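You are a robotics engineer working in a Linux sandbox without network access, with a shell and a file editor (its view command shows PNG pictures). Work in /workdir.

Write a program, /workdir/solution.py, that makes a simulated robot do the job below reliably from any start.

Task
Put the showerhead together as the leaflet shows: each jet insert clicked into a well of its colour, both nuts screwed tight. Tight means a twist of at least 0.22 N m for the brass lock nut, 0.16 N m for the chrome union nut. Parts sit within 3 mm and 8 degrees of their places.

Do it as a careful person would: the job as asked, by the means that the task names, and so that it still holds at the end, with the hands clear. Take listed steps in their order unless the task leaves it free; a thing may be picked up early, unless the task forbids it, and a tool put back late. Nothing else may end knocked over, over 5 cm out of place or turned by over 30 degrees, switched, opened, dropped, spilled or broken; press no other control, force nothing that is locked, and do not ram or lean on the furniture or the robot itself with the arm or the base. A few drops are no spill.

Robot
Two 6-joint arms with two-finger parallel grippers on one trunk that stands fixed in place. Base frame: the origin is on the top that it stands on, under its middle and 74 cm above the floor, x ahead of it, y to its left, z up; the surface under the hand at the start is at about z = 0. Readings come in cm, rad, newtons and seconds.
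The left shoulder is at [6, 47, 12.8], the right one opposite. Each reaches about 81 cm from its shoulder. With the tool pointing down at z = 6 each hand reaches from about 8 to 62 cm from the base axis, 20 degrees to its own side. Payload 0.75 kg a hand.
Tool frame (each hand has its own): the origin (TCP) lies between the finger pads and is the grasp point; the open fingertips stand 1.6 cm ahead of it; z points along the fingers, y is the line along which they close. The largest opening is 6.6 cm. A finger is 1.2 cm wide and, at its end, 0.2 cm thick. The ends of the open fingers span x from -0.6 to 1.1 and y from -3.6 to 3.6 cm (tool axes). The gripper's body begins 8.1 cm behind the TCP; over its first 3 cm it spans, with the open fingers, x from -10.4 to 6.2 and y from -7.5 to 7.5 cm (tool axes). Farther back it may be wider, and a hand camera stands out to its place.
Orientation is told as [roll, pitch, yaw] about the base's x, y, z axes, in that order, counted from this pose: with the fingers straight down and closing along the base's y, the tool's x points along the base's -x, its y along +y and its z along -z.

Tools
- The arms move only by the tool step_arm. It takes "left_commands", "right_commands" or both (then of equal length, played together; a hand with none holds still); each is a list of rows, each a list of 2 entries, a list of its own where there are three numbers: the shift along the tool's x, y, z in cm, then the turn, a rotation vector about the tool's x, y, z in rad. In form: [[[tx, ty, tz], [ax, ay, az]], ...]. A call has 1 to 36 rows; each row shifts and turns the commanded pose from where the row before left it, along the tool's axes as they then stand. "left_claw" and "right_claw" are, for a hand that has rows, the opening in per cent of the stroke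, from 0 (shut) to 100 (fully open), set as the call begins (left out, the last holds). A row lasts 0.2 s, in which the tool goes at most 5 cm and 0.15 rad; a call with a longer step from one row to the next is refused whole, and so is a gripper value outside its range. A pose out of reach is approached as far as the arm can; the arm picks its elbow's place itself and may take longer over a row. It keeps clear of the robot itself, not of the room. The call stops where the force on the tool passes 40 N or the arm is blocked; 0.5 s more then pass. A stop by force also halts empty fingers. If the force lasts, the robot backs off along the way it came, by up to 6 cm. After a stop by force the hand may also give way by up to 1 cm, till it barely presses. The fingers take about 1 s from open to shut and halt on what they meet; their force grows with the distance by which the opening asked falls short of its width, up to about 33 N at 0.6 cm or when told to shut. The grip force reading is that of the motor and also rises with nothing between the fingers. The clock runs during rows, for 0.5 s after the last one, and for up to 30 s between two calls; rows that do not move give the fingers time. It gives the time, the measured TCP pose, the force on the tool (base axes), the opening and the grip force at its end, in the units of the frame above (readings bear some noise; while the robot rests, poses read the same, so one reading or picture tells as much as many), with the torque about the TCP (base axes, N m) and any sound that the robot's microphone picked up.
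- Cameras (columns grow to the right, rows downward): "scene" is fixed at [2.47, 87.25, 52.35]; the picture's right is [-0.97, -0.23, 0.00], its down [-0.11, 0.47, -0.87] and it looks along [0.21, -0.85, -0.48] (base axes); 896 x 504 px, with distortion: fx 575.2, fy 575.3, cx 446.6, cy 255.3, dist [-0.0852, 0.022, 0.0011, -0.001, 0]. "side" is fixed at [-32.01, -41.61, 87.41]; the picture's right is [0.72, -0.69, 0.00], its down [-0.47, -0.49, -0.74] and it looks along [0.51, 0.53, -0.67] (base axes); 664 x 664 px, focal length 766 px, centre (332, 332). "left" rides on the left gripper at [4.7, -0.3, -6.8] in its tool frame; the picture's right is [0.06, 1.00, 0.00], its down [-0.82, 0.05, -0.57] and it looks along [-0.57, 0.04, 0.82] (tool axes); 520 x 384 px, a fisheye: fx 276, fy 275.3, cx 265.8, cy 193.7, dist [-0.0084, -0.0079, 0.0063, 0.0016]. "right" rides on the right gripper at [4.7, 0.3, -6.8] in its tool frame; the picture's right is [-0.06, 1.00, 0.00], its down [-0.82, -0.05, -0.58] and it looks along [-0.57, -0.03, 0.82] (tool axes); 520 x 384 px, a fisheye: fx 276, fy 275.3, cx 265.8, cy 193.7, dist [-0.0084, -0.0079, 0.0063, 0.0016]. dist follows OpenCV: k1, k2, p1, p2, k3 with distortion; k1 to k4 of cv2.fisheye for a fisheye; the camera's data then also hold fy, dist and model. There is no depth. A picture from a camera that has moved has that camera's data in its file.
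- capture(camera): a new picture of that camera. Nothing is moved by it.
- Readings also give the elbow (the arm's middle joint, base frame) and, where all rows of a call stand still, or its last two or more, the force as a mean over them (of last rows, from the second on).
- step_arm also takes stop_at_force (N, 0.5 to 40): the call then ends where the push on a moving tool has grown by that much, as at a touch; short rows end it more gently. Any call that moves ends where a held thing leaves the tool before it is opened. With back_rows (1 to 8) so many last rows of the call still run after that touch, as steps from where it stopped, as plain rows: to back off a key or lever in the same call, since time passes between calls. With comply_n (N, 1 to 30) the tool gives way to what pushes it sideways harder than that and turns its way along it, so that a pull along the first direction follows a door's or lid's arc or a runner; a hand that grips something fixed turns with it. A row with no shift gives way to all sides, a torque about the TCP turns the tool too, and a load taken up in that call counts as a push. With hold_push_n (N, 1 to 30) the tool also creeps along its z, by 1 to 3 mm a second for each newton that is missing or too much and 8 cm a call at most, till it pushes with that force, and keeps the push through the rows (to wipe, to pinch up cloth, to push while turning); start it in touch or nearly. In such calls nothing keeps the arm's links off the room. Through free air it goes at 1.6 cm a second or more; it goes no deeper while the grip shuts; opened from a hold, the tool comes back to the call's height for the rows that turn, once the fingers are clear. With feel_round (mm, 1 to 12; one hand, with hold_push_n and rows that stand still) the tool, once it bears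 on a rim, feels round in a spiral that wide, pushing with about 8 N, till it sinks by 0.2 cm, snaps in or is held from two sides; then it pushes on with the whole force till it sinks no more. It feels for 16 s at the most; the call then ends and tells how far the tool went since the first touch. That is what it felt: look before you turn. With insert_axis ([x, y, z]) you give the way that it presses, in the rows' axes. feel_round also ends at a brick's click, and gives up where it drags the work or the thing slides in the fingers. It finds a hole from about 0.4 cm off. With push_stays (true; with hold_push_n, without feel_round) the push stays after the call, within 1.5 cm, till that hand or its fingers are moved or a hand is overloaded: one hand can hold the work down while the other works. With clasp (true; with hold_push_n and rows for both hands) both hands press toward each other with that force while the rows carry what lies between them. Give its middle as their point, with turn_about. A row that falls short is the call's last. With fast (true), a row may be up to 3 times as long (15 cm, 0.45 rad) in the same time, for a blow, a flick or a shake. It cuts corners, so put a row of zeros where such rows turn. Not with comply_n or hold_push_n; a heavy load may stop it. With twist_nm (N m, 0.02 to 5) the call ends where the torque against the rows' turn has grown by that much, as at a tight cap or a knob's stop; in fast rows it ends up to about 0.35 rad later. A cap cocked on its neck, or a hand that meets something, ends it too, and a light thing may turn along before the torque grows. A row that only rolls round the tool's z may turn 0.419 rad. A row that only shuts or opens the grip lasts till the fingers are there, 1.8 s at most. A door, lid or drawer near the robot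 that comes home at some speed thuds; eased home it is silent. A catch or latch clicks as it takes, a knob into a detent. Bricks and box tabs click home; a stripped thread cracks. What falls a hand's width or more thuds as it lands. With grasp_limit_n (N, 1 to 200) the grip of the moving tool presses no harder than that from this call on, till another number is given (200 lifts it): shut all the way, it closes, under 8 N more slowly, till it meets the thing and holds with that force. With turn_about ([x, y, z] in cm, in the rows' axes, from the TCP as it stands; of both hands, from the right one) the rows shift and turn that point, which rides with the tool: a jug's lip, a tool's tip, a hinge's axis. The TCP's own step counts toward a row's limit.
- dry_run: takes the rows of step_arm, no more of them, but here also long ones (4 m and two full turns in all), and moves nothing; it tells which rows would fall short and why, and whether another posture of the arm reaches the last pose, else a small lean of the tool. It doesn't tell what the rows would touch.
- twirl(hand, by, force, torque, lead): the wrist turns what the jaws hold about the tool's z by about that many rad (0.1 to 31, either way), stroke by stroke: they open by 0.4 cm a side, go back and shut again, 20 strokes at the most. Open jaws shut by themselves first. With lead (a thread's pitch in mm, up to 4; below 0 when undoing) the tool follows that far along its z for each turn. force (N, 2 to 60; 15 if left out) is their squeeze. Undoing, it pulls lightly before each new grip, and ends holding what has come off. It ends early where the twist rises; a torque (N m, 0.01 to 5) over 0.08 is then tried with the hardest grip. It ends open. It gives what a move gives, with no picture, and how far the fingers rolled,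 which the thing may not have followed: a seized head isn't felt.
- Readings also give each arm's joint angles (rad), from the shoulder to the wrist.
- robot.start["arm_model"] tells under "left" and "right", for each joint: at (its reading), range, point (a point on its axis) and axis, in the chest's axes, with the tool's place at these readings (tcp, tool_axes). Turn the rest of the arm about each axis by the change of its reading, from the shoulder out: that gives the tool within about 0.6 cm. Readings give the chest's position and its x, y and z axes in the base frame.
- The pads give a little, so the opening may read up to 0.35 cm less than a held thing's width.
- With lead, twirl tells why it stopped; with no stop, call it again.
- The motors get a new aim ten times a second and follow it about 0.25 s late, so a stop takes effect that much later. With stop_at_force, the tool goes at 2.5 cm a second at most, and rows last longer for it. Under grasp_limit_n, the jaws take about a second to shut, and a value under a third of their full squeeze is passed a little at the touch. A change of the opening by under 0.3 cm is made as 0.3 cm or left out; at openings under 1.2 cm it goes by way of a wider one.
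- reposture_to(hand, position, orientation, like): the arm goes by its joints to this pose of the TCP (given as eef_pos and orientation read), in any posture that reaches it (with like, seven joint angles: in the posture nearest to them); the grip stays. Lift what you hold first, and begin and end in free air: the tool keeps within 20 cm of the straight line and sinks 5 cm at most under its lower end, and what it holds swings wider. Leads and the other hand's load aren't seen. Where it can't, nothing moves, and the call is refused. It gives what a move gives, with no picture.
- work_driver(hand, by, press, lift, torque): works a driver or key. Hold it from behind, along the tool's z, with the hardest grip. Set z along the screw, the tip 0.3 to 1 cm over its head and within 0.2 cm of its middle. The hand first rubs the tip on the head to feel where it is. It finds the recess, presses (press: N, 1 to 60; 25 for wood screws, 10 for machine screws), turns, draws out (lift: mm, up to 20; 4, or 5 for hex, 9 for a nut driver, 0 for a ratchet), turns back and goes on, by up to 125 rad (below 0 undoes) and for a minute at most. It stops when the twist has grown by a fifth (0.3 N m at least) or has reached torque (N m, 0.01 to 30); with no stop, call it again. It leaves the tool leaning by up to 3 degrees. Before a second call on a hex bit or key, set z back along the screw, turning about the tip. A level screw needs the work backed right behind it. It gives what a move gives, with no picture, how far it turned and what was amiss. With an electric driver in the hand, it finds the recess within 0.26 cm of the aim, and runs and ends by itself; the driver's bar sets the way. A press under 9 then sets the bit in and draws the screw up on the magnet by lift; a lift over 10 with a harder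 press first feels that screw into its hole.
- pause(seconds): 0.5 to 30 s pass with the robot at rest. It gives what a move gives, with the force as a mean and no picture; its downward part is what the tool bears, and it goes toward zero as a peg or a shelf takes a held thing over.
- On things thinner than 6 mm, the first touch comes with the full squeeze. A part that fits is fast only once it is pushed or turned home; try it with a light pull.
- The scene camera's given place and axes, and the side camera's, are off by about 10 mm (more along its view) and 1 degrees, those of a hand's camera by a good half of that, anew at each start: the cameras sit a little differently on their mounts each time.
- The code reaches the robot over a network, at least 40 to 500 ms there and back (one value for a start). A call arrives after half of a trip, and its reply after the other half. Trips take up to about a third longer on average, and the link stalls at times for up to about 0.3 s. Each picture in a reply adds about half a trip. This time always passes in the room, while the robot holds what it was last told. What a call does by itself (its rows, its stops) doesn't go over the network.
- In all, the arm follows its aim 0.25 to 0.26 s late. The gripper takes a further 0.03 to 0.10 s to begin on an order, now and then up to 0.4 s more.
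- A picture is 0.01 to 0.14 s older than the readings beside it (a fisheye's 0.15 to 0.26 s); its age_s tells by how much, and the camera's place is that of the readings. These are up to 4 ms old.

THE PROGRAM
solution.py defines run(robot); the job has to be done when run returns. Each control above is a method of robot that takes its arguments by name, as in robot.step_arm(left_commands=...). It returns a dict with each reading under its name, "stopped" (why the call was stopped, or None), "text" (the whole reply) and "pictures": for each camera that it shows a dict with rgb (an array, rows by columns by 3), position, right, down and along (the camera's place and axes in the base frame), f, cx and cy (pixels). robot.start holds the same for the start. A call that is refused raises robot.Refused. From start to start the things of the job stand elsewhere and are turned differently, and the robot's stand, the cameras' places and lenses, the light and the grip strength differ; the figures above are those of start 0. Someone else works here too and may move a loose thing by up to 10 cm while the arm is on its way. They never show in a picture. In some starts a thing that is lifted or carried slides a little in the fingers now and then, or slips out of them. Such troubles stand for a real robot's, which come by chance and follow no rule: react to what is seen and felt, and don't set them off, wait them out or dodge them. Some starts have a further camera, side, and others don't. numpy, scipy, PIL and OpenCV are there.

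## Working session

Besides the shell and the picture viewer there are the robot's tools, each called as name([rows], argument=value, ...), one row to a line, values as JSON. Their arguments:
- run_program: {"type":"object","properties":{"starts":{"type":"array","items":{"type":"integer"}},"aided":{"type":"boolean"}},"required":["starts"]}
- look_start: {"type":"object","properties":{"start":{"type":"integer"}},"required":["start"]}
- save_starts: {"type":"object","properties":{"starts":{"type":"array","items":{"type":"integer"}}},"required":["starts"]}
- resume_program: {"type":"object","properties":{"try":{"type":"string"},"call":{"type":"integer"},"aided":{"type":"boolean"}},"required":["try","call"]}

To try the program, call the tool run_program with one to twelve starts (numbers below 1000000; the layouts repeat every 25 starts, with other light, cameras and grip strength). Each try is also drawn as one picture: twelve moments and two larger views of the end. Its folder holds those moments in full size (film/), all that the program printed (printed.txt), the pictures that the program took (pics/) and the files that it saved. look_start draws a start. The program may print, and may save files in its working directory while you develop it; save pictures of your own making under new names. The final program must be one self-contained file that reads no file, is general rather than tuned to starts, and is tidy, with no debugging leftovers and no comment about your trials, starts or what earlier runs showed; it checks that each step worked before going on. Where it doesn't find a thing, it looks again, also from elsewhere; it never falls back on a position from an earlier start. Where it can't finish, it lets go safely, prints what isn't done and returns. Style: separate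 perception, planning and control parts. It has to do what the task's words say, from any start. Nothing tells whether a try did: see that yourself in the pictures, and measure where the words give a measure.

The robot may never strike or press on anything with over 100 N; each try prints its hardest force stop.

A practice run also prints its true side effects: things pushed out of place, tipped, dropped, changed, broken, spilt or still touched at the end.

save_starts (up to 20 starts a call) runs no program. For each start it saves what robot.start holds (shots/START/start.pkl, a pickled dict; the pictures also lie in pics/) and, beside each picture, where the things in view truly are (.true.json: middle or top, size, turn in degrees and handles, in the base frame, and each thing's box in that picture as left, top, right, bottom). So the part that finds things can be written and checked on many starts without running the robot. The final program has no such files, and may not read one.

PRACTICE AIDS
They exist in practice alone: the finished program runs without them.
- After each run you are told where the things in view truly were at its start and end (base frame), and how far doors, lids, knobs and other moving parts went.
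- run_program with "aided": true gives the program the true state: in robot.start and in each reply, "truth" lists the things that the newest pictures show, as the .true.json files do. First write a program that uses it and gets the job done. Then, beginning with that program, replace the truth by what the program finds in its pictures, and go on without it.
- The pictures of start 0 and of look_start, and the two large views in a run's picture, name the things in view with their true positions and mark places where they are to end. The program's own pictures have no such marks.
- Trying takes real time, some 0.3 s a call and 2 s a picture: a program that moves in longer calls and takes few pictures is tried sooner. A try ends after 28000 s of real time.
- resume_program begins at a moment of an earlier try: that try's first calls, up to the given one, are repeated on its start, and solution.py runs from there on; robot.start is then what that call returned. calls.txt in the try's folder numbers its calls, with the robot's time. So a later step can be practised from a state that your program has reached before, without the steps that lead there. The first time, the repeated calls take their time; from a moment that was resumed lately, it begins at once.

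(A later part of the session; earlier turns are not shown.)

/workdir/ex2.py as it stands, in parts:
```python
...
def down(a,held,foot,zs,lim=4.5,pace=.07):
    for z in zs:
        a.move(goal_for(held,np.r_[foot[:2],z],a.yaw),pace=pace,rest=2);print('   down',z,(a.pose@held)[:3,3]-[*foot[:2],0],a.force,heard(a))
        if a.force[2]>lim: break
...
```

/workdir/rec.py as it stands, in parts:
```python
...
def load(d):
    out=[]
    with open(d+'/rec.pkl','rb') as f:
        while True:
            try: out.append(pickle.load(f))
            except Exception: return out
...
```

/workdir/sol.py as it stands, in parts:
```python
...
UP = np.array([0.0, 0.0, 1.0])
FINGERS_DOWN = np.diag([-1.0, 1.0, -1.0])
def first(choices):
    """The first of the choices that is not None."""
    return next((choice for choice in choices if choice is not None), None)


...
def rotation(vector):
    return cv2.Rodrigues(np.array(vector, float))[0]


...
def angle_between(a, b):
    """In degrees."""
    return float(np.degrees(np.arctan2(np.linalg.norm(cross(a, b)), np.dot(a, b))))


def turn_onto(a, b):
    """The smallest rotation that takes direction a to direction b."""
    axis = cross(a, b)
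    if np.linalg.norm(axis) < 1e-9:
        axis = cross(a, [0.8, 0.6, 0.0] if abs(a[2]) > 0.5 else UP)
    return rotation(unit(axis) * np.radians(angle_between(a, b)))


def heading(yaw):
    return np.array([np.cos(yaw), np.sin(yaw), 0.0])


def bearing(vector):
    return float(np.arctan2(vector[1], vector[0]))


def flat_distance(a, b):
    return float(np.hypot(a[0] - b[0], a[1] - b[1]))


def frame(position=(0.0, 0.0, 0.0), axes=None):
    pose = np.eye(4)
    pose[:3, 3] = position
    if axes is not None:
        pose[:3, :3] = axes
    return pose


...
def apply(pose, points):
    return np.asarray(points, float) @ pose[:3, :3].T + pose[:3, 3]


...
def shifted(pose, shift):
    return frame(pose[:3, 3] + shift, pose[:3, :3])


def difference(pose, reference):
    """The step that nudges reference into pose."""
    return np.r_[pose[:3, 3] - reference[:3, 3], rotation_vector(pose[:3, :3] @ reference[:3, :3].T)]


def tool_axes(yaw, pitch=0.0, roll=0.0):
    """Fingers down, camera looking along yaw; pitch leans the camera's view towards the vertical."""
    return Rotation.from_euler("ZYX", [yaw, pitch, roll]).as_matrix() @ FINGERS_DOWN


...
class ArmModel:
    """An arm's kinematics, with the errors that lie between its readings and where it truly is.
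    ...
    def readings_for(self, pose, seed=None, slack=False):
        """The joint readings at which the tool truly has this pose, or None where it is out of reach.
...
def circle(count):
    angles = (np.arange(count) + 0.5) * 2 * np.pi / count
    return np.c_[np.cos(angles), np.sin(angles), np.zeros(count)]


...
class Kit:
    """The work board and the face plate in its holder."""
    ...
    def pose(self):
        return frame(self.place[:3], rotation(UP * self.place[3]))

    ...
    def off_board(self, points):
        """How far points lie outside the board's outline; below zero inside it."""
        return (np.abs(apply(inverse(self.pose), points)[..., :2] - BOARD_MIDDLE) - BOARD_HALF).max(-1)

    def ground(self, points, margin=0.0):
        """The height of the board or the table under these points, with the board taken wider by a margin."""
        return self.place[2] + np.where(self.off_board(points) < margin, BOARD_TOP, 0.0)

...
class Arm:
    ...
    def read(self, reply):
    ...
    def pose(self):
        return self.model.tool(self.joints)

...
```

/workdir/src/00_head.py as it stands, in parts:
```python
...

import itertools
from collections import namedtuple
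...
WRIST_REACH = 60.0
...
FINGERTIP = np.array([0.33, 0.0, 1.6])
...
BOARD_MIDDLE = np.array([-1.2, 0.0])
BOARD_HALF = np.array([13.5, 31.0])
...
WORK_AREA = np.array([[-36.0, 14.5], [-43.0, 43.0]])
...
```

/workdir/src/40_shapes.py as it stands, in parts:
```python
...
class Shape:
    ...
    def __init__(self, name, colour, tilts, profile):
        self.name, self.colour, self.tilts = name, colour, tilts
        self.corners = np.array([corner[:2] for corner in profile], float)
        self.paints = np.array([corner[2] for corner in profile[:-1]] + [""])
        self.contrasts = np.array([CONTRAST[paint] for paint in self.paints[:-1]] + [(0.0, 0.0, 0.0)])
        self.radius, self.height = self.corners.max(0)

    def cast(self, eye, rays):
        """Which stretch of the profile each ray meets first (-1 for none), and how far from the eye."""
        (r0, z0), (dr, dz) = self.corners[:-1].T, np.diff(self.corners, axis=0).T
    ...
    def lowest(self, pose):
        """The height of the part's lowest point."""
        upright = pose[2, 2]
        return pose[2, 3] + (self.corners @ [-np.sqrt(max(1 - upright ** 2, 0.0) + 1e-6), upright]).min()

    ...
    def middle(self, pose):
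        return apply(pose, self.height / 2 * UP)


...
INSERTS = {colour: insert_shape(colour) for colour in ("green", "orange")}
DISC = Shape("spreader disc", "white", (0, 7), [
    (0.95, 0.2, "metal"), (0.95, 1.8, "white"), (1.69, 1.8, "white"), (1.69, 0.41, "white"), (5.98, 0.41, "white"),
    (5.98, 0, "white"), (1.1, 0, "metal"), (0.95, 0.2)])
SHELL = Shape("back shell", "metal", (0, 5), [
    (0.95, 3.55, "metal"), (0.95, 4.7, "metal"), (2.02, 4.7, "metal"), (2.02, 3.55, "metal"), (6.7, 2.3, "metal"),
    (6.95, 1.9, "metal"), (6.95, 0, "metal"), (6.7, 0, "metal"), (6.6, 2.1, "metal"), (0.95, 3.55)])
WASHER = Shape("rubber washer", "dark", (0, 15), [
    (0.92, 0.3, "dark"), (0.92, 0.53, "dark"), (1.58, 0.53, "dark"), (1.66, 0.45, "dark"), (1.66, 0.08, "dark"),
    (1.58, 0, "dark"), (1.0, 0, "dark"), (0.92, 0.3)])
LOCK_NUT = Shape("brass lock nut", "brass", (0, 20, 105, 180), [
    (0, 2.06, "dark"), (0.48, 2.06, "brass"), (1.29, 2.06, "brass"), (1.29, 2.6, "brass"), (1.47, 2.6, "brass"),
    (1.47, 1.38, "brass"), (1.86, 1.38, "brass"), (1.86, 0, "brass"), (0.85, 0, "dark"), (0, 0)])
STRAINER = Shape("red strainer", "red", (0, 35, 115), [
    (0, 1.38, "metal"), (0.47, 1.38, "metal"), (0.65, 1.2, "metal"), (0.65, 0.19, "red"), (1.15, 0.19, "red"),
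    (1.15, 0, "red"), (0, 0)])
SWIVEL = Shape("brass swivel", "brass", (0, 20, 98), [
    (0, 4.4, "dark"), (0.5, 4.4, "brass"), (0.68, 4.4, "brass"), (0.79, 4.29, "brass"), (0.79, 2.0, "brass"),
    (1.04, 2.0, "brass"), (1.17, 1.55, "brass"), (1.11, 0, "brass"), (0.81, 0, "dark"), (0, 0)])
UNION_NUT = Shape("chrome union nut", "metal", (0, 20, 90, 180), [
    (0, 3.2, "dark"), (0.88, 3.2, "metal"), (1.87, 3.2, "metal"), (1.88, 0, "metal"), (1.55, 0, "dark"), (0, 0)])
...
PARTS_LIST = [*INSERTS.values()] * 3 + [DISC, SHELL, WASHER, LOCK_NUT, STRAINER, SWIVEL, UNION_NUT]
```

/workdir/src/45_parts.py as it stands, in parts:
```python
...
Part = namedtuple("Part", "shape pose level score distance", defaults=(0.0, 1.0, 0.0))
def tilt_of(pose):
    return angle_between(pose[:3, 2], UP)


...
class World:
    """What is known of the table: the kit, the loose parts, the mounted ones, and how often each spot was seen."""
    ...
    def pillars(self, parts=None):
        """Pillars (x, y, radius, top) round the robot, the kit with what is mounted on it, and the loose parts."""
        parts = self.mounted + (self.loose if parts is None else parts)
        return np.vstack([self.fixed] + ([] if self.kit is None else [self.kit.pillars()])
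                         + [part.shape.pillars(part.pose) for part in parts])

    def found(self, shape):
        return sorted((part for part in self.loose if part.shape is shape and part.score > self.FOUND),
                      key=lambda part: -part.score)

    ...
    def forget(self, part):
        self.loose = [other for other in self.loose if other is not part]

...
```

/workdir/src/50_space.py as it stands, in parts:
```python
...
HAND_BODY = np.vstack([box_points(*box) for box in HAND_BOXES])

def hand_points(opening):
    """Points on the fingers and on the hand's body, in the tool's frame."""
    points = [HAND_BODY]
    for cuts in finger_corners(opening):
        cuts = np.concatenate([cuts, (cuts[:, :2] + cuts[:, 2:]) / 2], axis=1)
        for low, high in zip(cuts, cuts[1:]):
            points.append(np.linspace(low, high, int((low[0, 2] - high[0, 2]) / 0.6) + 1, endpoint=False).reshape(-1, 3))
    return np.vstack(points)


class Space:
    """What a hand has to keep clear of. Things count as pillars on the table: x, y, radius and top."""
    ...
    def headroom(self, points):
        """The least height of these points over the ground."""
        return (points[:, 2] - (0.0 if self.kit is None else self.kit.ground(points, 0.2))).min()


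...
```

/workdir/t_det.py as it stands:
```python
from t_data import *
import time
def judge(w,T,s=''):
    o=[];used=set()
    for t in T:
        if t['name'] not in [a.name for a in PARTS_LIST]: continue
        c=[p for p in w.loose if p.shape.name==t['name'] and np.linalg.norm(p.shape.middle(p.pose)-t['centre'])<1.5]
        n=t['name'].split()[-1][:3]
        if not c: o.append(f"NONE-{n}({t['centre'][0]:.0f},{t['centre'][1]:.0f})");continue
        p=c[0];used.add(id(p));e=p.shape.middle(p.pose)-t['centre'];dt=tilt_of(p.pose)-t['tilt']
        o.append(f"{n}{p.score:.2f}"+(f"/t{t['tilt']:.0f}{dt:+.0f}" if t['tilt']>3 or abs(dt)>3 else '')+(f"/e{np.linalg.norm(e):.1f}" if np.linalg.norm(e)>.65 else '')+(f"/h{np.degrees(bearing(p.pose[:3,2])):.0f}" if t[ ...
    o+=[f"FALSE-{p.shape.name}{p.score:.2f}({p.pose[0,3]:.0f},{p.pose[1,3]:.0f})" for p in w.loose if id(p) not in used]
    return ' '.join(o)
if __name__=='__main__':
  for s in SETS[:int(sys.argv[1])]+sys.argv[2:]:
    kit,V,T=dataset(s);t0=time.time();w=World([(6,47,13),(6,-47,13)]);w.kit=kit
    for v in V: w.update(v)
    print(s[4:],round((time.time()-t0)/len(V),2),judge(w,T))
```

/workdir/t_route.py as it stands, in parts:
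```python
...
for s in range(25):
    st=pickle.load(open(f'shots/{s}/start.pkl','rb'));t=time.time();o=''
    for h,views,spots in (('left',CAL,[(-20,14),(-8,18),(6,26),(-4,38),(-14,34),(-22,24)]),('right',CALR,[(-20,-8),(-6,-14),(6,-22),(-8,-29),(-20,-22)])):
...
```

View /workdir/v/a.png

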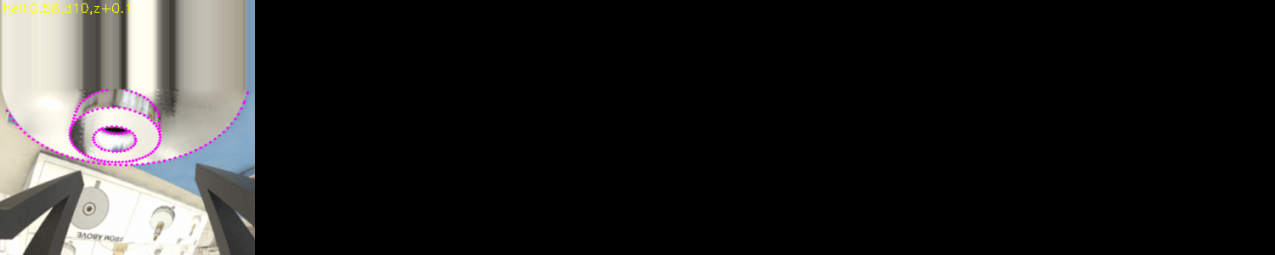

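```bash
cd /workdir
cat > src/55_grasps.py <<'EOF'
# =============================================================================
# Planning: how to take a part, and where to put it down for a better hold
# =============================================================================

# Width between the fingers; height of the fingertips over the foot in a hold from above, and of the pads in a
# slanted one (None where there is none); the most that the fingers may squeeze, in N.
Grip = namedtuple("Grip", "width tips side force")
GRIPS = {**{shape: Grip(2.4, 0.85, 1.05, 200) for shape in INSERTS.values()},
         DISC: Grip(3.4, 0.85, None, 200), SHELL: Grip(4.05, 3.85, None, 200), WASHER: Grip(3.3, -0.05, None, 8),
         LOCK_NUT: Grip(3.75, 0.55, 0.7, 200), STRAINER: Grip(1.3, 0.62, 0.8, 8), SWIVEL: Grip(1.6, 2.6, 1.3, 200),
         UNION_NUT: Grip(3.75, 1.2, 1.7, 200)}
MOST_TILT = np.radians(46)

# A hold is the part's pose in the tool's frame.
Grasp = namedtuple("Grasp", "cost model tool hold opening hover")
Placing = namedtuple("Placing", "cost tool rest")


def hold_for(shape, slant):
    """The hold in which the part leans by slant, in the plane of the fingers, when these point straight down."""
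    grip, axes = GRIPS[shape], FINGERS_DOWN @ rotation([0.0, slant, 0.0])
    if abs(slant) < 0.01:
        return frame([0.25, 0.0, FINGERTIP[2] + grip.tips], axes)
    return frame(FINGERTIP - 0.45 * UP - grip.side * axes[:, 2], axes)


def slant_of(hold):
    return float(np.arctan2(-hold[0, 2], -hold[2, 2]))


def tool_for(hold, pose, near):
    """The tool pose that has a part in this hold at this pose, turned as nearly like near as can be."""
    axes = turn_onto(near @ hold[:3, 2], pose[:3, 2]) @ near
    return frame(pose[:3, 3] - axes @ hold[:3, 3], axes)


def backed_off(tool, distance):
    return shifted(tool, -distance * tool[:3, 2])


def wrapped(angle):
    return (angle + np.pi) % (2 * np.pi) - np.pi


def strain(model, space, tools, opening):
    """What speaks against an open hand passing through these poses: tight gaps and a twisted wrist; or infinity."""
    postures = [model.readings_for(tools[0])]
    postures.append(None if postures[0] is None else model.readings_for(tools[-1], postures[0]))
    if postures[1] is None or space.headroom(apply(tools[0], hand_points(opening))) < 0.12:
        return np.inf
    gap = min(space.headroom(apply(tools[0], HAND_BODY)), *(space.gap(apply(tool, hand_points(opening))) for tool in tools))
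    return np.inf if gap < 0.2 else 8 * max(0.0, 1 - gap) ** 2 + 0.1 * abs(postures[0][5])


def cheapest(choices, work_out):
    """The cheapest result of work_out(*choice), where each choice begins with a bound under its result's cost."""
    best = None
    for choice in sorted(choices, key=lambda choice: choice[0]):
        if best is not None and choice[0] > best.cost - 0.1:
            break
        result = work_out(*choice)
        if result is not None and result.cost < (np.inf if best is None else best.cost):
            best = result
    return best


class Planner:
    """Plans the handling of one part. The builder, who mounts the parts, has to get it in a hold from above."""

    def __init__(self, world, builder, part):
        self.space, self.builder, self.shape = Space(world, part), builder, part.shape
        self.spots = self.free_spots(part.pose[:3, 3])
        self.placing_costs = {}

    def free_spots(self, near):
        """Level spots with room round them that the builder reaches, and the cost of each."""
        kit, radius = self.space.kit, self.shape.radius
        local = np.stack(np.meshgrid(*(np.arange(*span, 1.5) for span in WORK_AREA), [0.0]), -1).reshape(-1, 3)
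        spots = apply(kit.pose, local)
        spots[:, 2] = kit.ground(spots)
        x, y, size, _ = self.space.pillars.T
        room = (np.hypot(spots[:, :1] - x, spots[:, 1:2] - y) - size).min(1) - radius
        room = np.minimum(room, (WORK_AREA[:, 1] - np.abs(local[:, :2] * [local[:, :1] > 0, 1][1])).min(1) - radius)
        edge, reach = kit.off_board(spots), np.hypot(*(spots - self.builder.shoulder)[:, :2].T)
        level = (edge > radius + 1.5) | (edge < -2.0 - 0.45 * radius)
        costs = (0.02 * np.linalg.norm(spots - near, axis=1) + 0.15 * np.maximum(0, reach - 48)
                 + 0.25 * np.maximum(0, 5.0 - room) + 0.2 * np.maximum(0, 19 - np.hypot(*spots[:, :2].T)))
        good = level & (room > 1.0) & (reach > 24) & (reach < 55)
        return spots[good], costs[good]

    def grasp(self, models, pose, failed=(), may_lay=True):
        """The best way for one of the arms to take the part at this pose; or None. Failed tool poses are shunned."""
        axis, choices = pose[:3, 2], []
        slants = [0.0] if GRIPS[self.shape].side is None else np.radians(np.arange(-175, 181, 5))
        for model in models:
            outward = bearing(pose[:3, 3] - model.shoulder)
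            if flat_distance(pose[:3, 3], model.shoulder) > WRIST_REACH + 2.0:
                continue
            for yaw in (bearing(axis) if tilt_of(pose) > 4 else outward) + np.radians(np.arange(0, 360, 15)):
                lean, sideways = np.arctan2(axis @ heading(yaw), axis[2]), np.arcsin(axis @ heading(yaw + np.pi / 2))
                for slant in slants:
                    tilt = np.hypot(wrapped(lean - slant), sideways)
                    if tilt < MOST_TILT and (slant == 0 or (abs(slant) > 0.2 and abs(sideways) < 0.1)):
                        direct = slant == 0 and model is self.builder
                        cost = 1.2 * (tilt / MOST_TILT) ** 2 + sideways ** 2 + 2.0 * (not direct)
                        choices.append((cost + 0.1 * abs(wrapped(yaw - outward)), cost, model, yaw, lean, slant))

        def work_out(_, cost, model, yaw, lean, slant):
            if slant != 0 or model is not self.builder:
                cost += self.placing_cost(model, slant, may_lay)
            if cost == np.inf:
                return None
            opening = (GRIPS[self.shape].width if slant == 0 else 2 * self.shape.radius) + 1.6
            for shallower in (0.0, 0.1, 0.2, 0.35):
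                hold = shifted(hold_for(self.shape, slant), shallower * UP)
                tool = tool_for(hold, pose, tool_axes(yaw, lean - slant))
                if self.space.headroom(apply(tool, hand_points(opening))) > 0.15:
                    break
            hover = FINGERTIP[2] + 1.3 - min(0.6, apply(hold, self.shape.surface)[:, 2].min())
            cost += shallower + strain(model, self.space, [backed_off(tool, hover * k / 2) for k in range(3)], opening)
            cost += sum(2.0 for other in failed if np.linalg.norm(difference(tool, other) / ([3.0] * 3 + [0.6] * 3)) < 1)
            return Grasp(cost, model, tool, hold, opening, hover)

        return cheapest(choices, work_out)

    def placing_cost(self, model, slant, may_lay):
        if (model, slant, may_lay) not in self.placing_costs:
            placing = self.placing(model, hold_for(self.shape, slant), may_lay)
            self.placing_costs[model, slant, may_lay] = np.inf if placing is None else placing.cost
        return self.placing_costs[model, slant, may_lay]

    def placing(self, model, hold, may_lay=True):
        """The best way to let go of the held part so that it stands, or else lies ready to be stood up; or None.

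        A part that is let go leaning by well under its tipping angle falls onto its foot.
        """
        slant = slant_of(hold)
        tipping = np.arctan2(self.shape.foot_radius, self.shape.height / 2)
        placing = self.placing_at_rest(model, hold, 0.0, 0.58 * tipping)
        lying = [np.copysign(np.radians(tilt), slant) for tilt in self.shape.tilts if 60 < tilt < 150]
        if placing is None and may_lay and lying:
            return self.placing_at_rest(model, hold, lying[0], np.radians(15))
        return placing

    def placing_at_rest(self, model, hold, rest, give):
        turn, (spots, costs) = rest - slant_of(hold), self.spots
        misses = {np.clip(0.8 * turn, -share * give, share * give) * (abs(turn) > 0.15) for share in (0.5, 1.0)}
        within = np.hypot(*(spots - model.shoulder)[:, :2].T) < 55
        choices = []
        for index in spread_out(spots[within], costs[within], 10):
            spot, cost = spots[within][index], costs[within][index] + (3.0 if rest else 0.0)
            for yaw in np.radians(np.arange(-150, 151, 30)):
                choices += [(cost + 1.2 * ((turn - miss) / MOST_TILT) ** 2 + 0.5 * (miss / give) ** 2 + 0.1 * abs(yaw),
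                             spot, bearing(spot - model.shoulder) + yaw, turn - miss)
                            for miss in misses if abs(turn - miss) < MOST_TILT]

        def work_out(cost, spot, yaw, pitch):
            tool = frame(axes=tool_axes(yaw, pitch))
            tool = shifted(tool, spot - self.shape.middle(tool @ hold) * [1, 1, 0] - self.shape.lowest(tool @ hold) * UP)
            at_rest = frame(axes=rotation(UP * yaw) @ rotation([0.0, rest, 0.0]))
            at_rest = shifted(at_rest, spot - self.shape.middle(at_rest) * [1, 1, 0] - self.shape.lowest(at_rest) * UP)
            opening = min(2 * self.shape.radius, GRIPS[self.shape].width + 0.8) + 1.6
            cost += strain(model, self.space, [tool, shifted(tool, 3.0 * UP)], opening)
            if cost < np.inf and rest:
                across = abs(np.sin(yaw - bearing(spot - self.builder.shoulder))) > 0.8
                onward = self.grasp([self.builder], at_rest, may_lay=False) if across else None
                cost += np.inf if onward is None else onward.cost - 3.5
            return Placing(cost, tool, at_rest)

        return cheapest(choices, work_out)


def spread_out(spots, costs, count):
    """The indices of the cheapest spots that lie well apart."""
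    chosen = []
    for index in np.argsort(costs):
        if len(chosen) < count and all(flat_distance(spots[index], spots[other]) > 4.0 for other in chosen):
            chosen.append(index)
    return chosen
EOF
python3 - <<'EOF'
p='/workdir/src/55_grasps.py';s=open(p).read()
s=s.replace('''        room = np.minimum(room, (WORK_AREA[:, 1] - np.abs(local[:, :2] * [local[:, :1] > 0, 1][1])).min(1) - radius)
''','''        room = np.minimum(room, np.minimum(local[:, :2] - WORK_AREA[:, 0], WORK_AREA[:, 1] - local[:, :2]).min(1) - radius)
''')
open(p,'w').write(s)
p='/workdir/src/40_shapes.py';s=open(p).read()
s=s.replace('''        self.radius, self.height = self.corners.max(0)
''','''        self.radius, self.height = self.corners.max(0)
        self.foot_radius = self.corners[self.corners[:, 1] == 0, 0].max()
        self.surface = np.vstack([radius * circle(int(8 + 5 * radius)) + height * UP for radius, height in self.corners])
''')
open(p,'w').write(s)
p='/workdir/src/50_space.py';s=open(p).read()
s=s.replace('''def hand_points(opening):''','''@functools.lru_cache(maxsize=32)
def hand_points(opening):''')
open(p,'w').write(s)
p='/workdir/src/00_head.py';s=open(p).read()
s=s.replace('import itertools','import functools\nimport itertools')
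open(p,'w').write(s)
EOF
python3 build.py; cat > t_plan.py <<'EOF'
from dev import *
import json,glob,time
ALL={a.name:a for a in PARTS_LIST}
def layout(s):
    T={}
    for f in sorted(glob.glob(f'shots/{s}/pics/*.true.json')):
        for t in json.load(open(f))['things']: T[(t['name'],tuple(t['centre']))]=t
    st=pickle.load(open(f'shots/{s}/start.pkl','rb'));M=[ArmModel(st,h) for h in('left','right')]
    w=World([m.shoulder for m in M]);w.kit=Kit([29.2 if s==0 else 34.2,10,0,0],['green','orange']*3)
    for t in T.values():
        if t['name'] not in ALL: continue
        sh=ALL[t['name']];c=np.array(t['centre'],float);l=c[:2]-w.kit.place[:2]-BOARD_MIDDLE;k=np.argmax(np.abs(l)-BOARD_HALF)
        h=bearing(np.eye(2)[k]*np.sign(l[k]));R=rotation(UP*h)@rotation([0,np.radians(t['tilt']),0])
        w.loose.append(Part(sh,frame(c-R[:,2]*sh.height/2,R)))
    return w,M
if __name__=='__main__':
  POSES=[]
  for s in map(int,sys.argv[1:]) if sys.argv[1:] else range(25):
    w,M=layout(s);o=[];t0=time.time()
    for sh in PARTS_LIST:
        gs=[(Planner(w,M[0],p).grasp(M,p.pose),p) for p in w.found(sh)];gs=[g for g in gs if g[0]] 
        if not gs: o.append('NONE '+sh.name);continue
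        g,p=min(gs,key=lambda g:g[0].cost);txt=sh.name.split()[-1][:3]+f"({p.pose[0,3]:.0f},{p.pose[1,3]:.0f},t{tilt_of(p.pose):.0f})";show=tilt_of(p.pose)>3 or sh is SHELL and s<2
        for k in range(4):
            pl=Planner(w,M[0],p);g=pl.grasp(M,p.pose)
            if g is None: txt+=' NONE';show=True;break
            sl=np.degrees(slant_of(g.hold));txt+=f" {'LR'[M.index(g.model)]}s{sl:.0f}a{angle_between(g.tool[:3,2],-UP):.0f}c{g.cost:.1f}";w.forget(p);POSES.append((s,M.index(g.model),g.tool,g.opening))
            direct=g.model is M[0] and abs(sl)<1
            show|=g.cost>(1 if direct else 3.6) or abs(sl)>1
            if direct: break
            q=pl.placing(g.model,g.hold);p=Part(sh,q.rest);w.loose.append(p);txt+=f">({q.rest[0,3]:.0f},{q.rest[1,3]:.0f},t{tilt_of(q.rest):.0f}b{angle_between(q.tool[:3,2],-UP):.0f})";POSES.append((s,M.index(g.model),q.tool,g.opening))
        if show: o.append(txt)
    print(s,round(time.time()-t0,1),' | '.join(o))
  pickle.dump(POSES,open('/tmp/poses.pkl','wb'))
EOF
python3 t_plan.py
```

```text
1459 lines
Still running in the background as job /tmp/bash_jobs.1000/d1d26f5e843f (pid 3876)./workdir/sol.py:1230: RuntimeWarning: invalid value encountered in arcsin
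  lean, sideways = np.arctan2(axis @ heading(yaw), axis[2]), np.arcsin(axis @ heading(yaw + np.pi / 2))
```

```bash
kill -- -$(cat /tmp/bash_jobs.1000/d1d26f5e843f/pid) 2>/dev/null; cat /tmp/bash_jobs.1000/d1d26f5e843f/stdout | tail -30; cd /workdir; ls; wc -l src/*
```

```text
1459 lines
G.pkl
__pycache__
build.py
cal0.py
cal1.py
dev.py
ex.py
ex2.py
geo.py
mont.py
pics
pnp0.py
prof.py
rec.py
runs
shots
show.py
sol.py
solution.py
src
srv0.py
srv1.py
start0
t_cal.py
t_close.py
t_cov.py
t_data.py
t_det.py
t_det2.py
t_f2.py
t_fing.py
t_lens.py
t_plan.py
t_prof.py
t_route.py
t_srv.py
v
   55 src/00_head.py
  190 src/10_geometry.py
  164 src/20_pictures.py
  222 src/30_kit.py
  119 src/40_shapes.py
  256 src/45_parts.py
  110 src/50_space.py
  179 src/55_grasps.py
  148 src/60_arm.py
 1443 total
```

```bash
cd /workdir; cat src/00_head.py src/10_geometry.py
```

```text
"""Puts the showerhead together as its leaflet shows. Lengths are in cm, in the robot's base frame."""

import functools
import itertools
from collections import namedtuple

import cv2
import numpy as np
from scipy.optimize import least_squares
from scipy.spatial.transform import Rotation

# =============================================================================
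# What is known beforehand: the robot's build and the kit's sizes
# =============================================================================

CAMERA_SEAT = {"left": ((4.71, -0.28, -6.82), (-28.07, -26.43, 83.63)),
               "right": ((4.71, 0.28, -6.82), (-26.86, -28.52, 90.20))}
WRIST_TO_TCP = 20.0
WRIST_REACH = 60.0
FULL_OPENING = 6.6
FINGERTIP = np.array([0.33, 0.0, 1.6])
# Cuts through a finger: z, least and most x, and how far its two faces lie outside the opening.
FINGER = np.array([[1.6, -0.16, 0.82, 0.0, 0.2], [-1.0, -1.12, 1.38, 0.25, 1.23], [-2.0, -1.47, 1.65, 0.355, 1.7],
                   [-3.9, -2.6, 2.1, 0.45, 2.6], [-4.9, -3.3, 2.9, 0.5, 2.9], [-6.0, -3.2, 2.8, 0.5, 2.9],
                   [-8.0, -2.7, 2.3, 0.5, 2.9]])
# The hand's rail, its two cameras and its wrist, as spans along the tool's x, y and z.
HAND_BOXES = (((-3.8, 2.2), (-7.6, 7.6), (-11.0, -7.8)), ((3.3, 6.3), (-1.8, 1.8), (-9.3, -6.9)),
              ((-10.4, -4.0), (-2.5, 2.5), (-14.5, -10.0)), ((-3.0, 3.0), (-3.0, 3.0), (-21.0, -11.5)))
# The trunk as pillars (x, y, radius, top), and an arm's base as (radius, top).
ROBOT_PILLARS = ((0.0, 0.0, 5.0, 5.5), (0.0, 0.0, 4.0, 10.5), (-2.0, 0.0, 3.5, 60.0))
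ARM_BASE = ((11.0, 2.5), (7.5, 16.0))

# The kit's frame has its origin on the table under the face plate's stem, x away from the plate's tab.
BOARD_MIDDLE = np.array([-1.2, 0.0])
BOARD_HALF = np.array([13.5, 31.0])
BOARD_TOP = 0.9
BOARD_MARGIN = 0.29
WELL_CIRCLE = 4.3
WELL_RADIUS = 1.54
WELL_TOP = 1.97
WELL_FLOOR = 1.4
STEM_TOP = 8.3
PEG = (7.3, 12.5)
PEG_TOP = 1.8
# The plate's stem, the plate in its holder and the plate's tab, as pillars.
KIT_PILLARS = np.array([(0.0, 0.0, 0.9, STEM_TOP), (0.0, 0.0, 8.4, 2.3), (-8.0, 0.0, 1.6, 2.3)])
# Parts lie within this span of x and y. The leaflet leans back behind it, and other things may lie beside it.
WORK_AREA = np.array([[-36.0, 14.5], [-43.0, 43.0]])
LEAFLET_FOOT = 14.5
LEAFLET_LEAN = 0.5
CLUTTER_HEIGHT = 10.0


class Trouble(Exception):
    """A step could not be done."""
# =============================================================================
# Geometry and kinematics
# =============================================================================

UP = np.array([0.0, 0.0, 1.0])
FINGERS_DOWN = np.diag([-1.0, 1.0, -1.0])


def first(choices):
    """The first of the choices that is not None."""
    return next((choice for choice in choices if choice is not None), None)


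def unit(v):
    v = np.asarray(v, float)
    return v / (np.linalg.norm(v, axis=-1, keepdims=True) + 1e-12)


def cross(a, b):
    a, b = np.asarray(a, float), np.asarray(b, float)
    return a[..., [1, 2, 0]] * b[..., [2, 0, 1]] - a[..., [2, 0, 1]] * b[..., [1, 2, 0]]


def rotation(vector):
    return cv2.Rodrigues(np.array(vector, float))[0]


def rotation_vector(matrix):
    return Rotation.from_matrix(matrix).as_rotvec()


def angle_between(a, b):
    """In degrees."""
    return float(np.degrees(np.arctan2(np.linalg.norm(cross(a, b)), np.dot(a, b))))


def turn_onto(a, b):
    """The smallest rotation that takes direction a to direction b."""
    axis = cross(a, b)
    if np.linalg.norm(axis) < 1e-9:
        axis = cross(a, [0.8, 0.6, 0.0] if abs(a[2]) > 0.5 else UP)
    return rotation(unit(axis) * np.radians(angle_between(a, b)))


def heading(yaw):
    return np.array([np.cos(yaw), np.sin(yaw), 0.0])


def bearing(vector):
    return float(np.arctan2(vector[1], vector[0]))


def flat_distance(a, b):
    return float(np.hypot(a[0] - b[0], a[1] - b[1]))


def frame(position=(0.0, 0.0, 0.0), axes=None):
    pose = np.eye(4)
    pose[:3, 3] = position
    if axes is not None:
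        pose[:3, :3] = axes
    return pose


def inverse(pose):
    return frame(-pose[:3, :3].T @ pose[:3, 3], pose[:3, :3].T)


def apply(pose, points):
    return np.asarray(points, float) @ pose[:3, :3].T + pose[:3, 3]


def nudged(pose, step):
    """The pose shifted by step[:3] and turned about its own origin by step[3:], in outer axes."""
    return frame(pose[:3, 3] + step[:3], rotation(step[3:]) @ pose[:3, :3])


def shifted(pose, shift):
    return frame(pose[:3, 3] + shift, pose[:3, :3])


def difference(pose, reference):
    """The step that nudges reference into pose."""
    return np.r_[pose[:3, 3] - reference[:3, 3], rotation_vector(pose[:3, :3] @ reference[:3, :3].T)]


def tool_axes(yaw, pitch=0.0, roll=0.0):
    """Fingers down, camera looking along yaw; pitch leans the camera's view towards the vertical."""
    return Rotation.from_euler("ZYX", [yaw, pitch, roll]).as_matrix() @ FINGERS_DOWN


def squared_up(matrix):
    u, _, v = np.linalg.svd(matrix)
    return u @ v


class ArmModel:
    """An arm's kinematics, with the errors that lie between its readings and where it truly is.

    The errors are six joint offsets, the sag of three joints under the arm's weight and the
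    camera's seat on the hand, each in units of its expected spread.
    """

    SPREAD = np.r_[[0.03, 0.015, 0.015, 0.05, 0.03, 0.02], [0.002, 0.004, 0.005], [0.5] * 3, [0.01] * 3]

    def __init__(self, start, side):
        data = start["arm_model"][side]
        self.used = [i for i, axis in enumerate(data["axis"]) if np.any(axis)]
        chest = frame(start["chest position"], squared_up(np.array(start["chest axes"]).T))
        self.home = np.array(data["at"])[self.used]
        self.limits = np.array(data["range"])[self.used]
        self.points = apply(chest, np.array(data["point"])[self.used])
        self.axes = unit(np.array(data["axis"])[self.used] @ chest[:3, :3].T)
        self.home_tool = chest @ frame(data["tcp"], squared_up(np.array(data["tool_axes"]).T))
        self.shoulder = self.points[1]
        self.given_seat = frame(CAMERA_SEAT[side][0], rotation(np.radians(CAMERA_SEAT[side][1])))
        self.errors = np.zeros(len(self.SPREAD))

    def chain(self, joints):
        """The tool's pose, and a point on each joint's axis and its direction."""
        turn, shift = np.eye(3), np.zeros(3)
        points, axes = np.empty((6, 3)), np.empty((6, 3))
        for i, (point, axis) in enumerate(zip(self.points, self.axes)):
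            points[i], axes[i] = turn @ point + shift, turn @ axis
            turn = turn @ rotation(axis * (joints[i] - self.home[i]))
            shift = points[i] - turn @ point
        return frame(shift, turn) @ self.home_tool, points, axes

    def jacobian(self, joints, point=None):
        tool, points, axes = self.chain(joints)
        return np.hstack([cross(axes, (tool[:3, 3] if point is None else point) - points), axes]).T

    def joints_at(self, pose, seed):
        """Joint angles that give this pose in the error-free model, or None."""
        joints = np.array(seed, float)
        for _ in range(25):
            tool, points, axes = self.chain(joints)
            miss = difference(pose, tool)
            if np.abs(miss[:3]).max() < 1e-3 and np.abs(miss[3:]).max() < 1e-4:
                return joints
            jacobian = np.hstack([cross(axes, tool[:3, 3] - points), axes]).T
            step = np.linalg.lstsq(jacobian, miss, rcond=1e-7)[0]
            joints += step * min(1.0, 0.5 / np.abs(step).max())
        return None

    def joint_errors(self, joints):
        errors = self.errors * self.SPREAD
        tool, points, axes = self.chain(joints)
        masses = np.array([points[1] + points[2], points[2] + points[4], points[4] + tool[:3, 3]]) / 2
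        result = errors[:6].copy()
        for k, joint in enumerate((1, 2, 4)):
            moment = cross((masses[k:] - points[joint]).sum(0), -0.075 * UP) @ axes[joint]
            result[joint] += errors[6 + k] * moment
        return result

    def seat(self):
        return nudged(self.given_seat, (self.errors * self.SPREAD)[9:])

    def tool(self, readings):
        return self.chain(readings + self.joint_errors(readings))[0]

    def camera(self, readings):
        return self.tool(readings) @ self.seat()

    def readings_for(self, pose, seed=None, slack=False):
        """The joint readings at which the tool truly has this pose, or None where it is out of reach.

        Plans keep a margin to the arm's limits, which is left as slack for corrections.
        """
        wrist = pose[:3, 3] - WRIST_TO_TCP * pose[:3, 2]
        if np.linalg.norm(wrist - self.shoulder) > WRIST_REACH - (0.0 if slack else 0.6):
            return None
        joints = self.joints_at(pose, self.rough_joints(pose) if seed is None else seed)
        if joints is None:
            return None
        readings = joints - self.joint_errors(joints - self.joint_errors(joints))
        margin = min((readings - self.limits[:, 0]).min(), (self.limits[:, 1] - readings).min(),
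                     readings[4] - 0.12)
        return readings if margin > (0.04 if slack else 0.12) else None

    def rough_joints(self, pose):
        """A posture near the pose, with the elbow up and the forearm not rolled over."""
        wrist = pose[:3, 3] - WRIST_TO_TCP * pose[:3, 2]
        swing = bearing(wrist - self.shoulder) - bearing(self.points[4] - self.shoulder)
        joints = np.array([self.home[0] + swing * self.axes[0, 2], 0.0, 1.6, 0.0, 1.5, 0.0])
        joints[0] = (joints[0] + np.pi) % (2 * np.pi) - np.pi
        tool, _, axes = self.chain(joints)
        aligned = turn_onto(pose[:3, 2], tool[:3, 2]) @ pose[:3, :3]
        joints[5] = rotation_vector(aligned @ tool[:3, :3].T) @ axes[5]
        return joints
```

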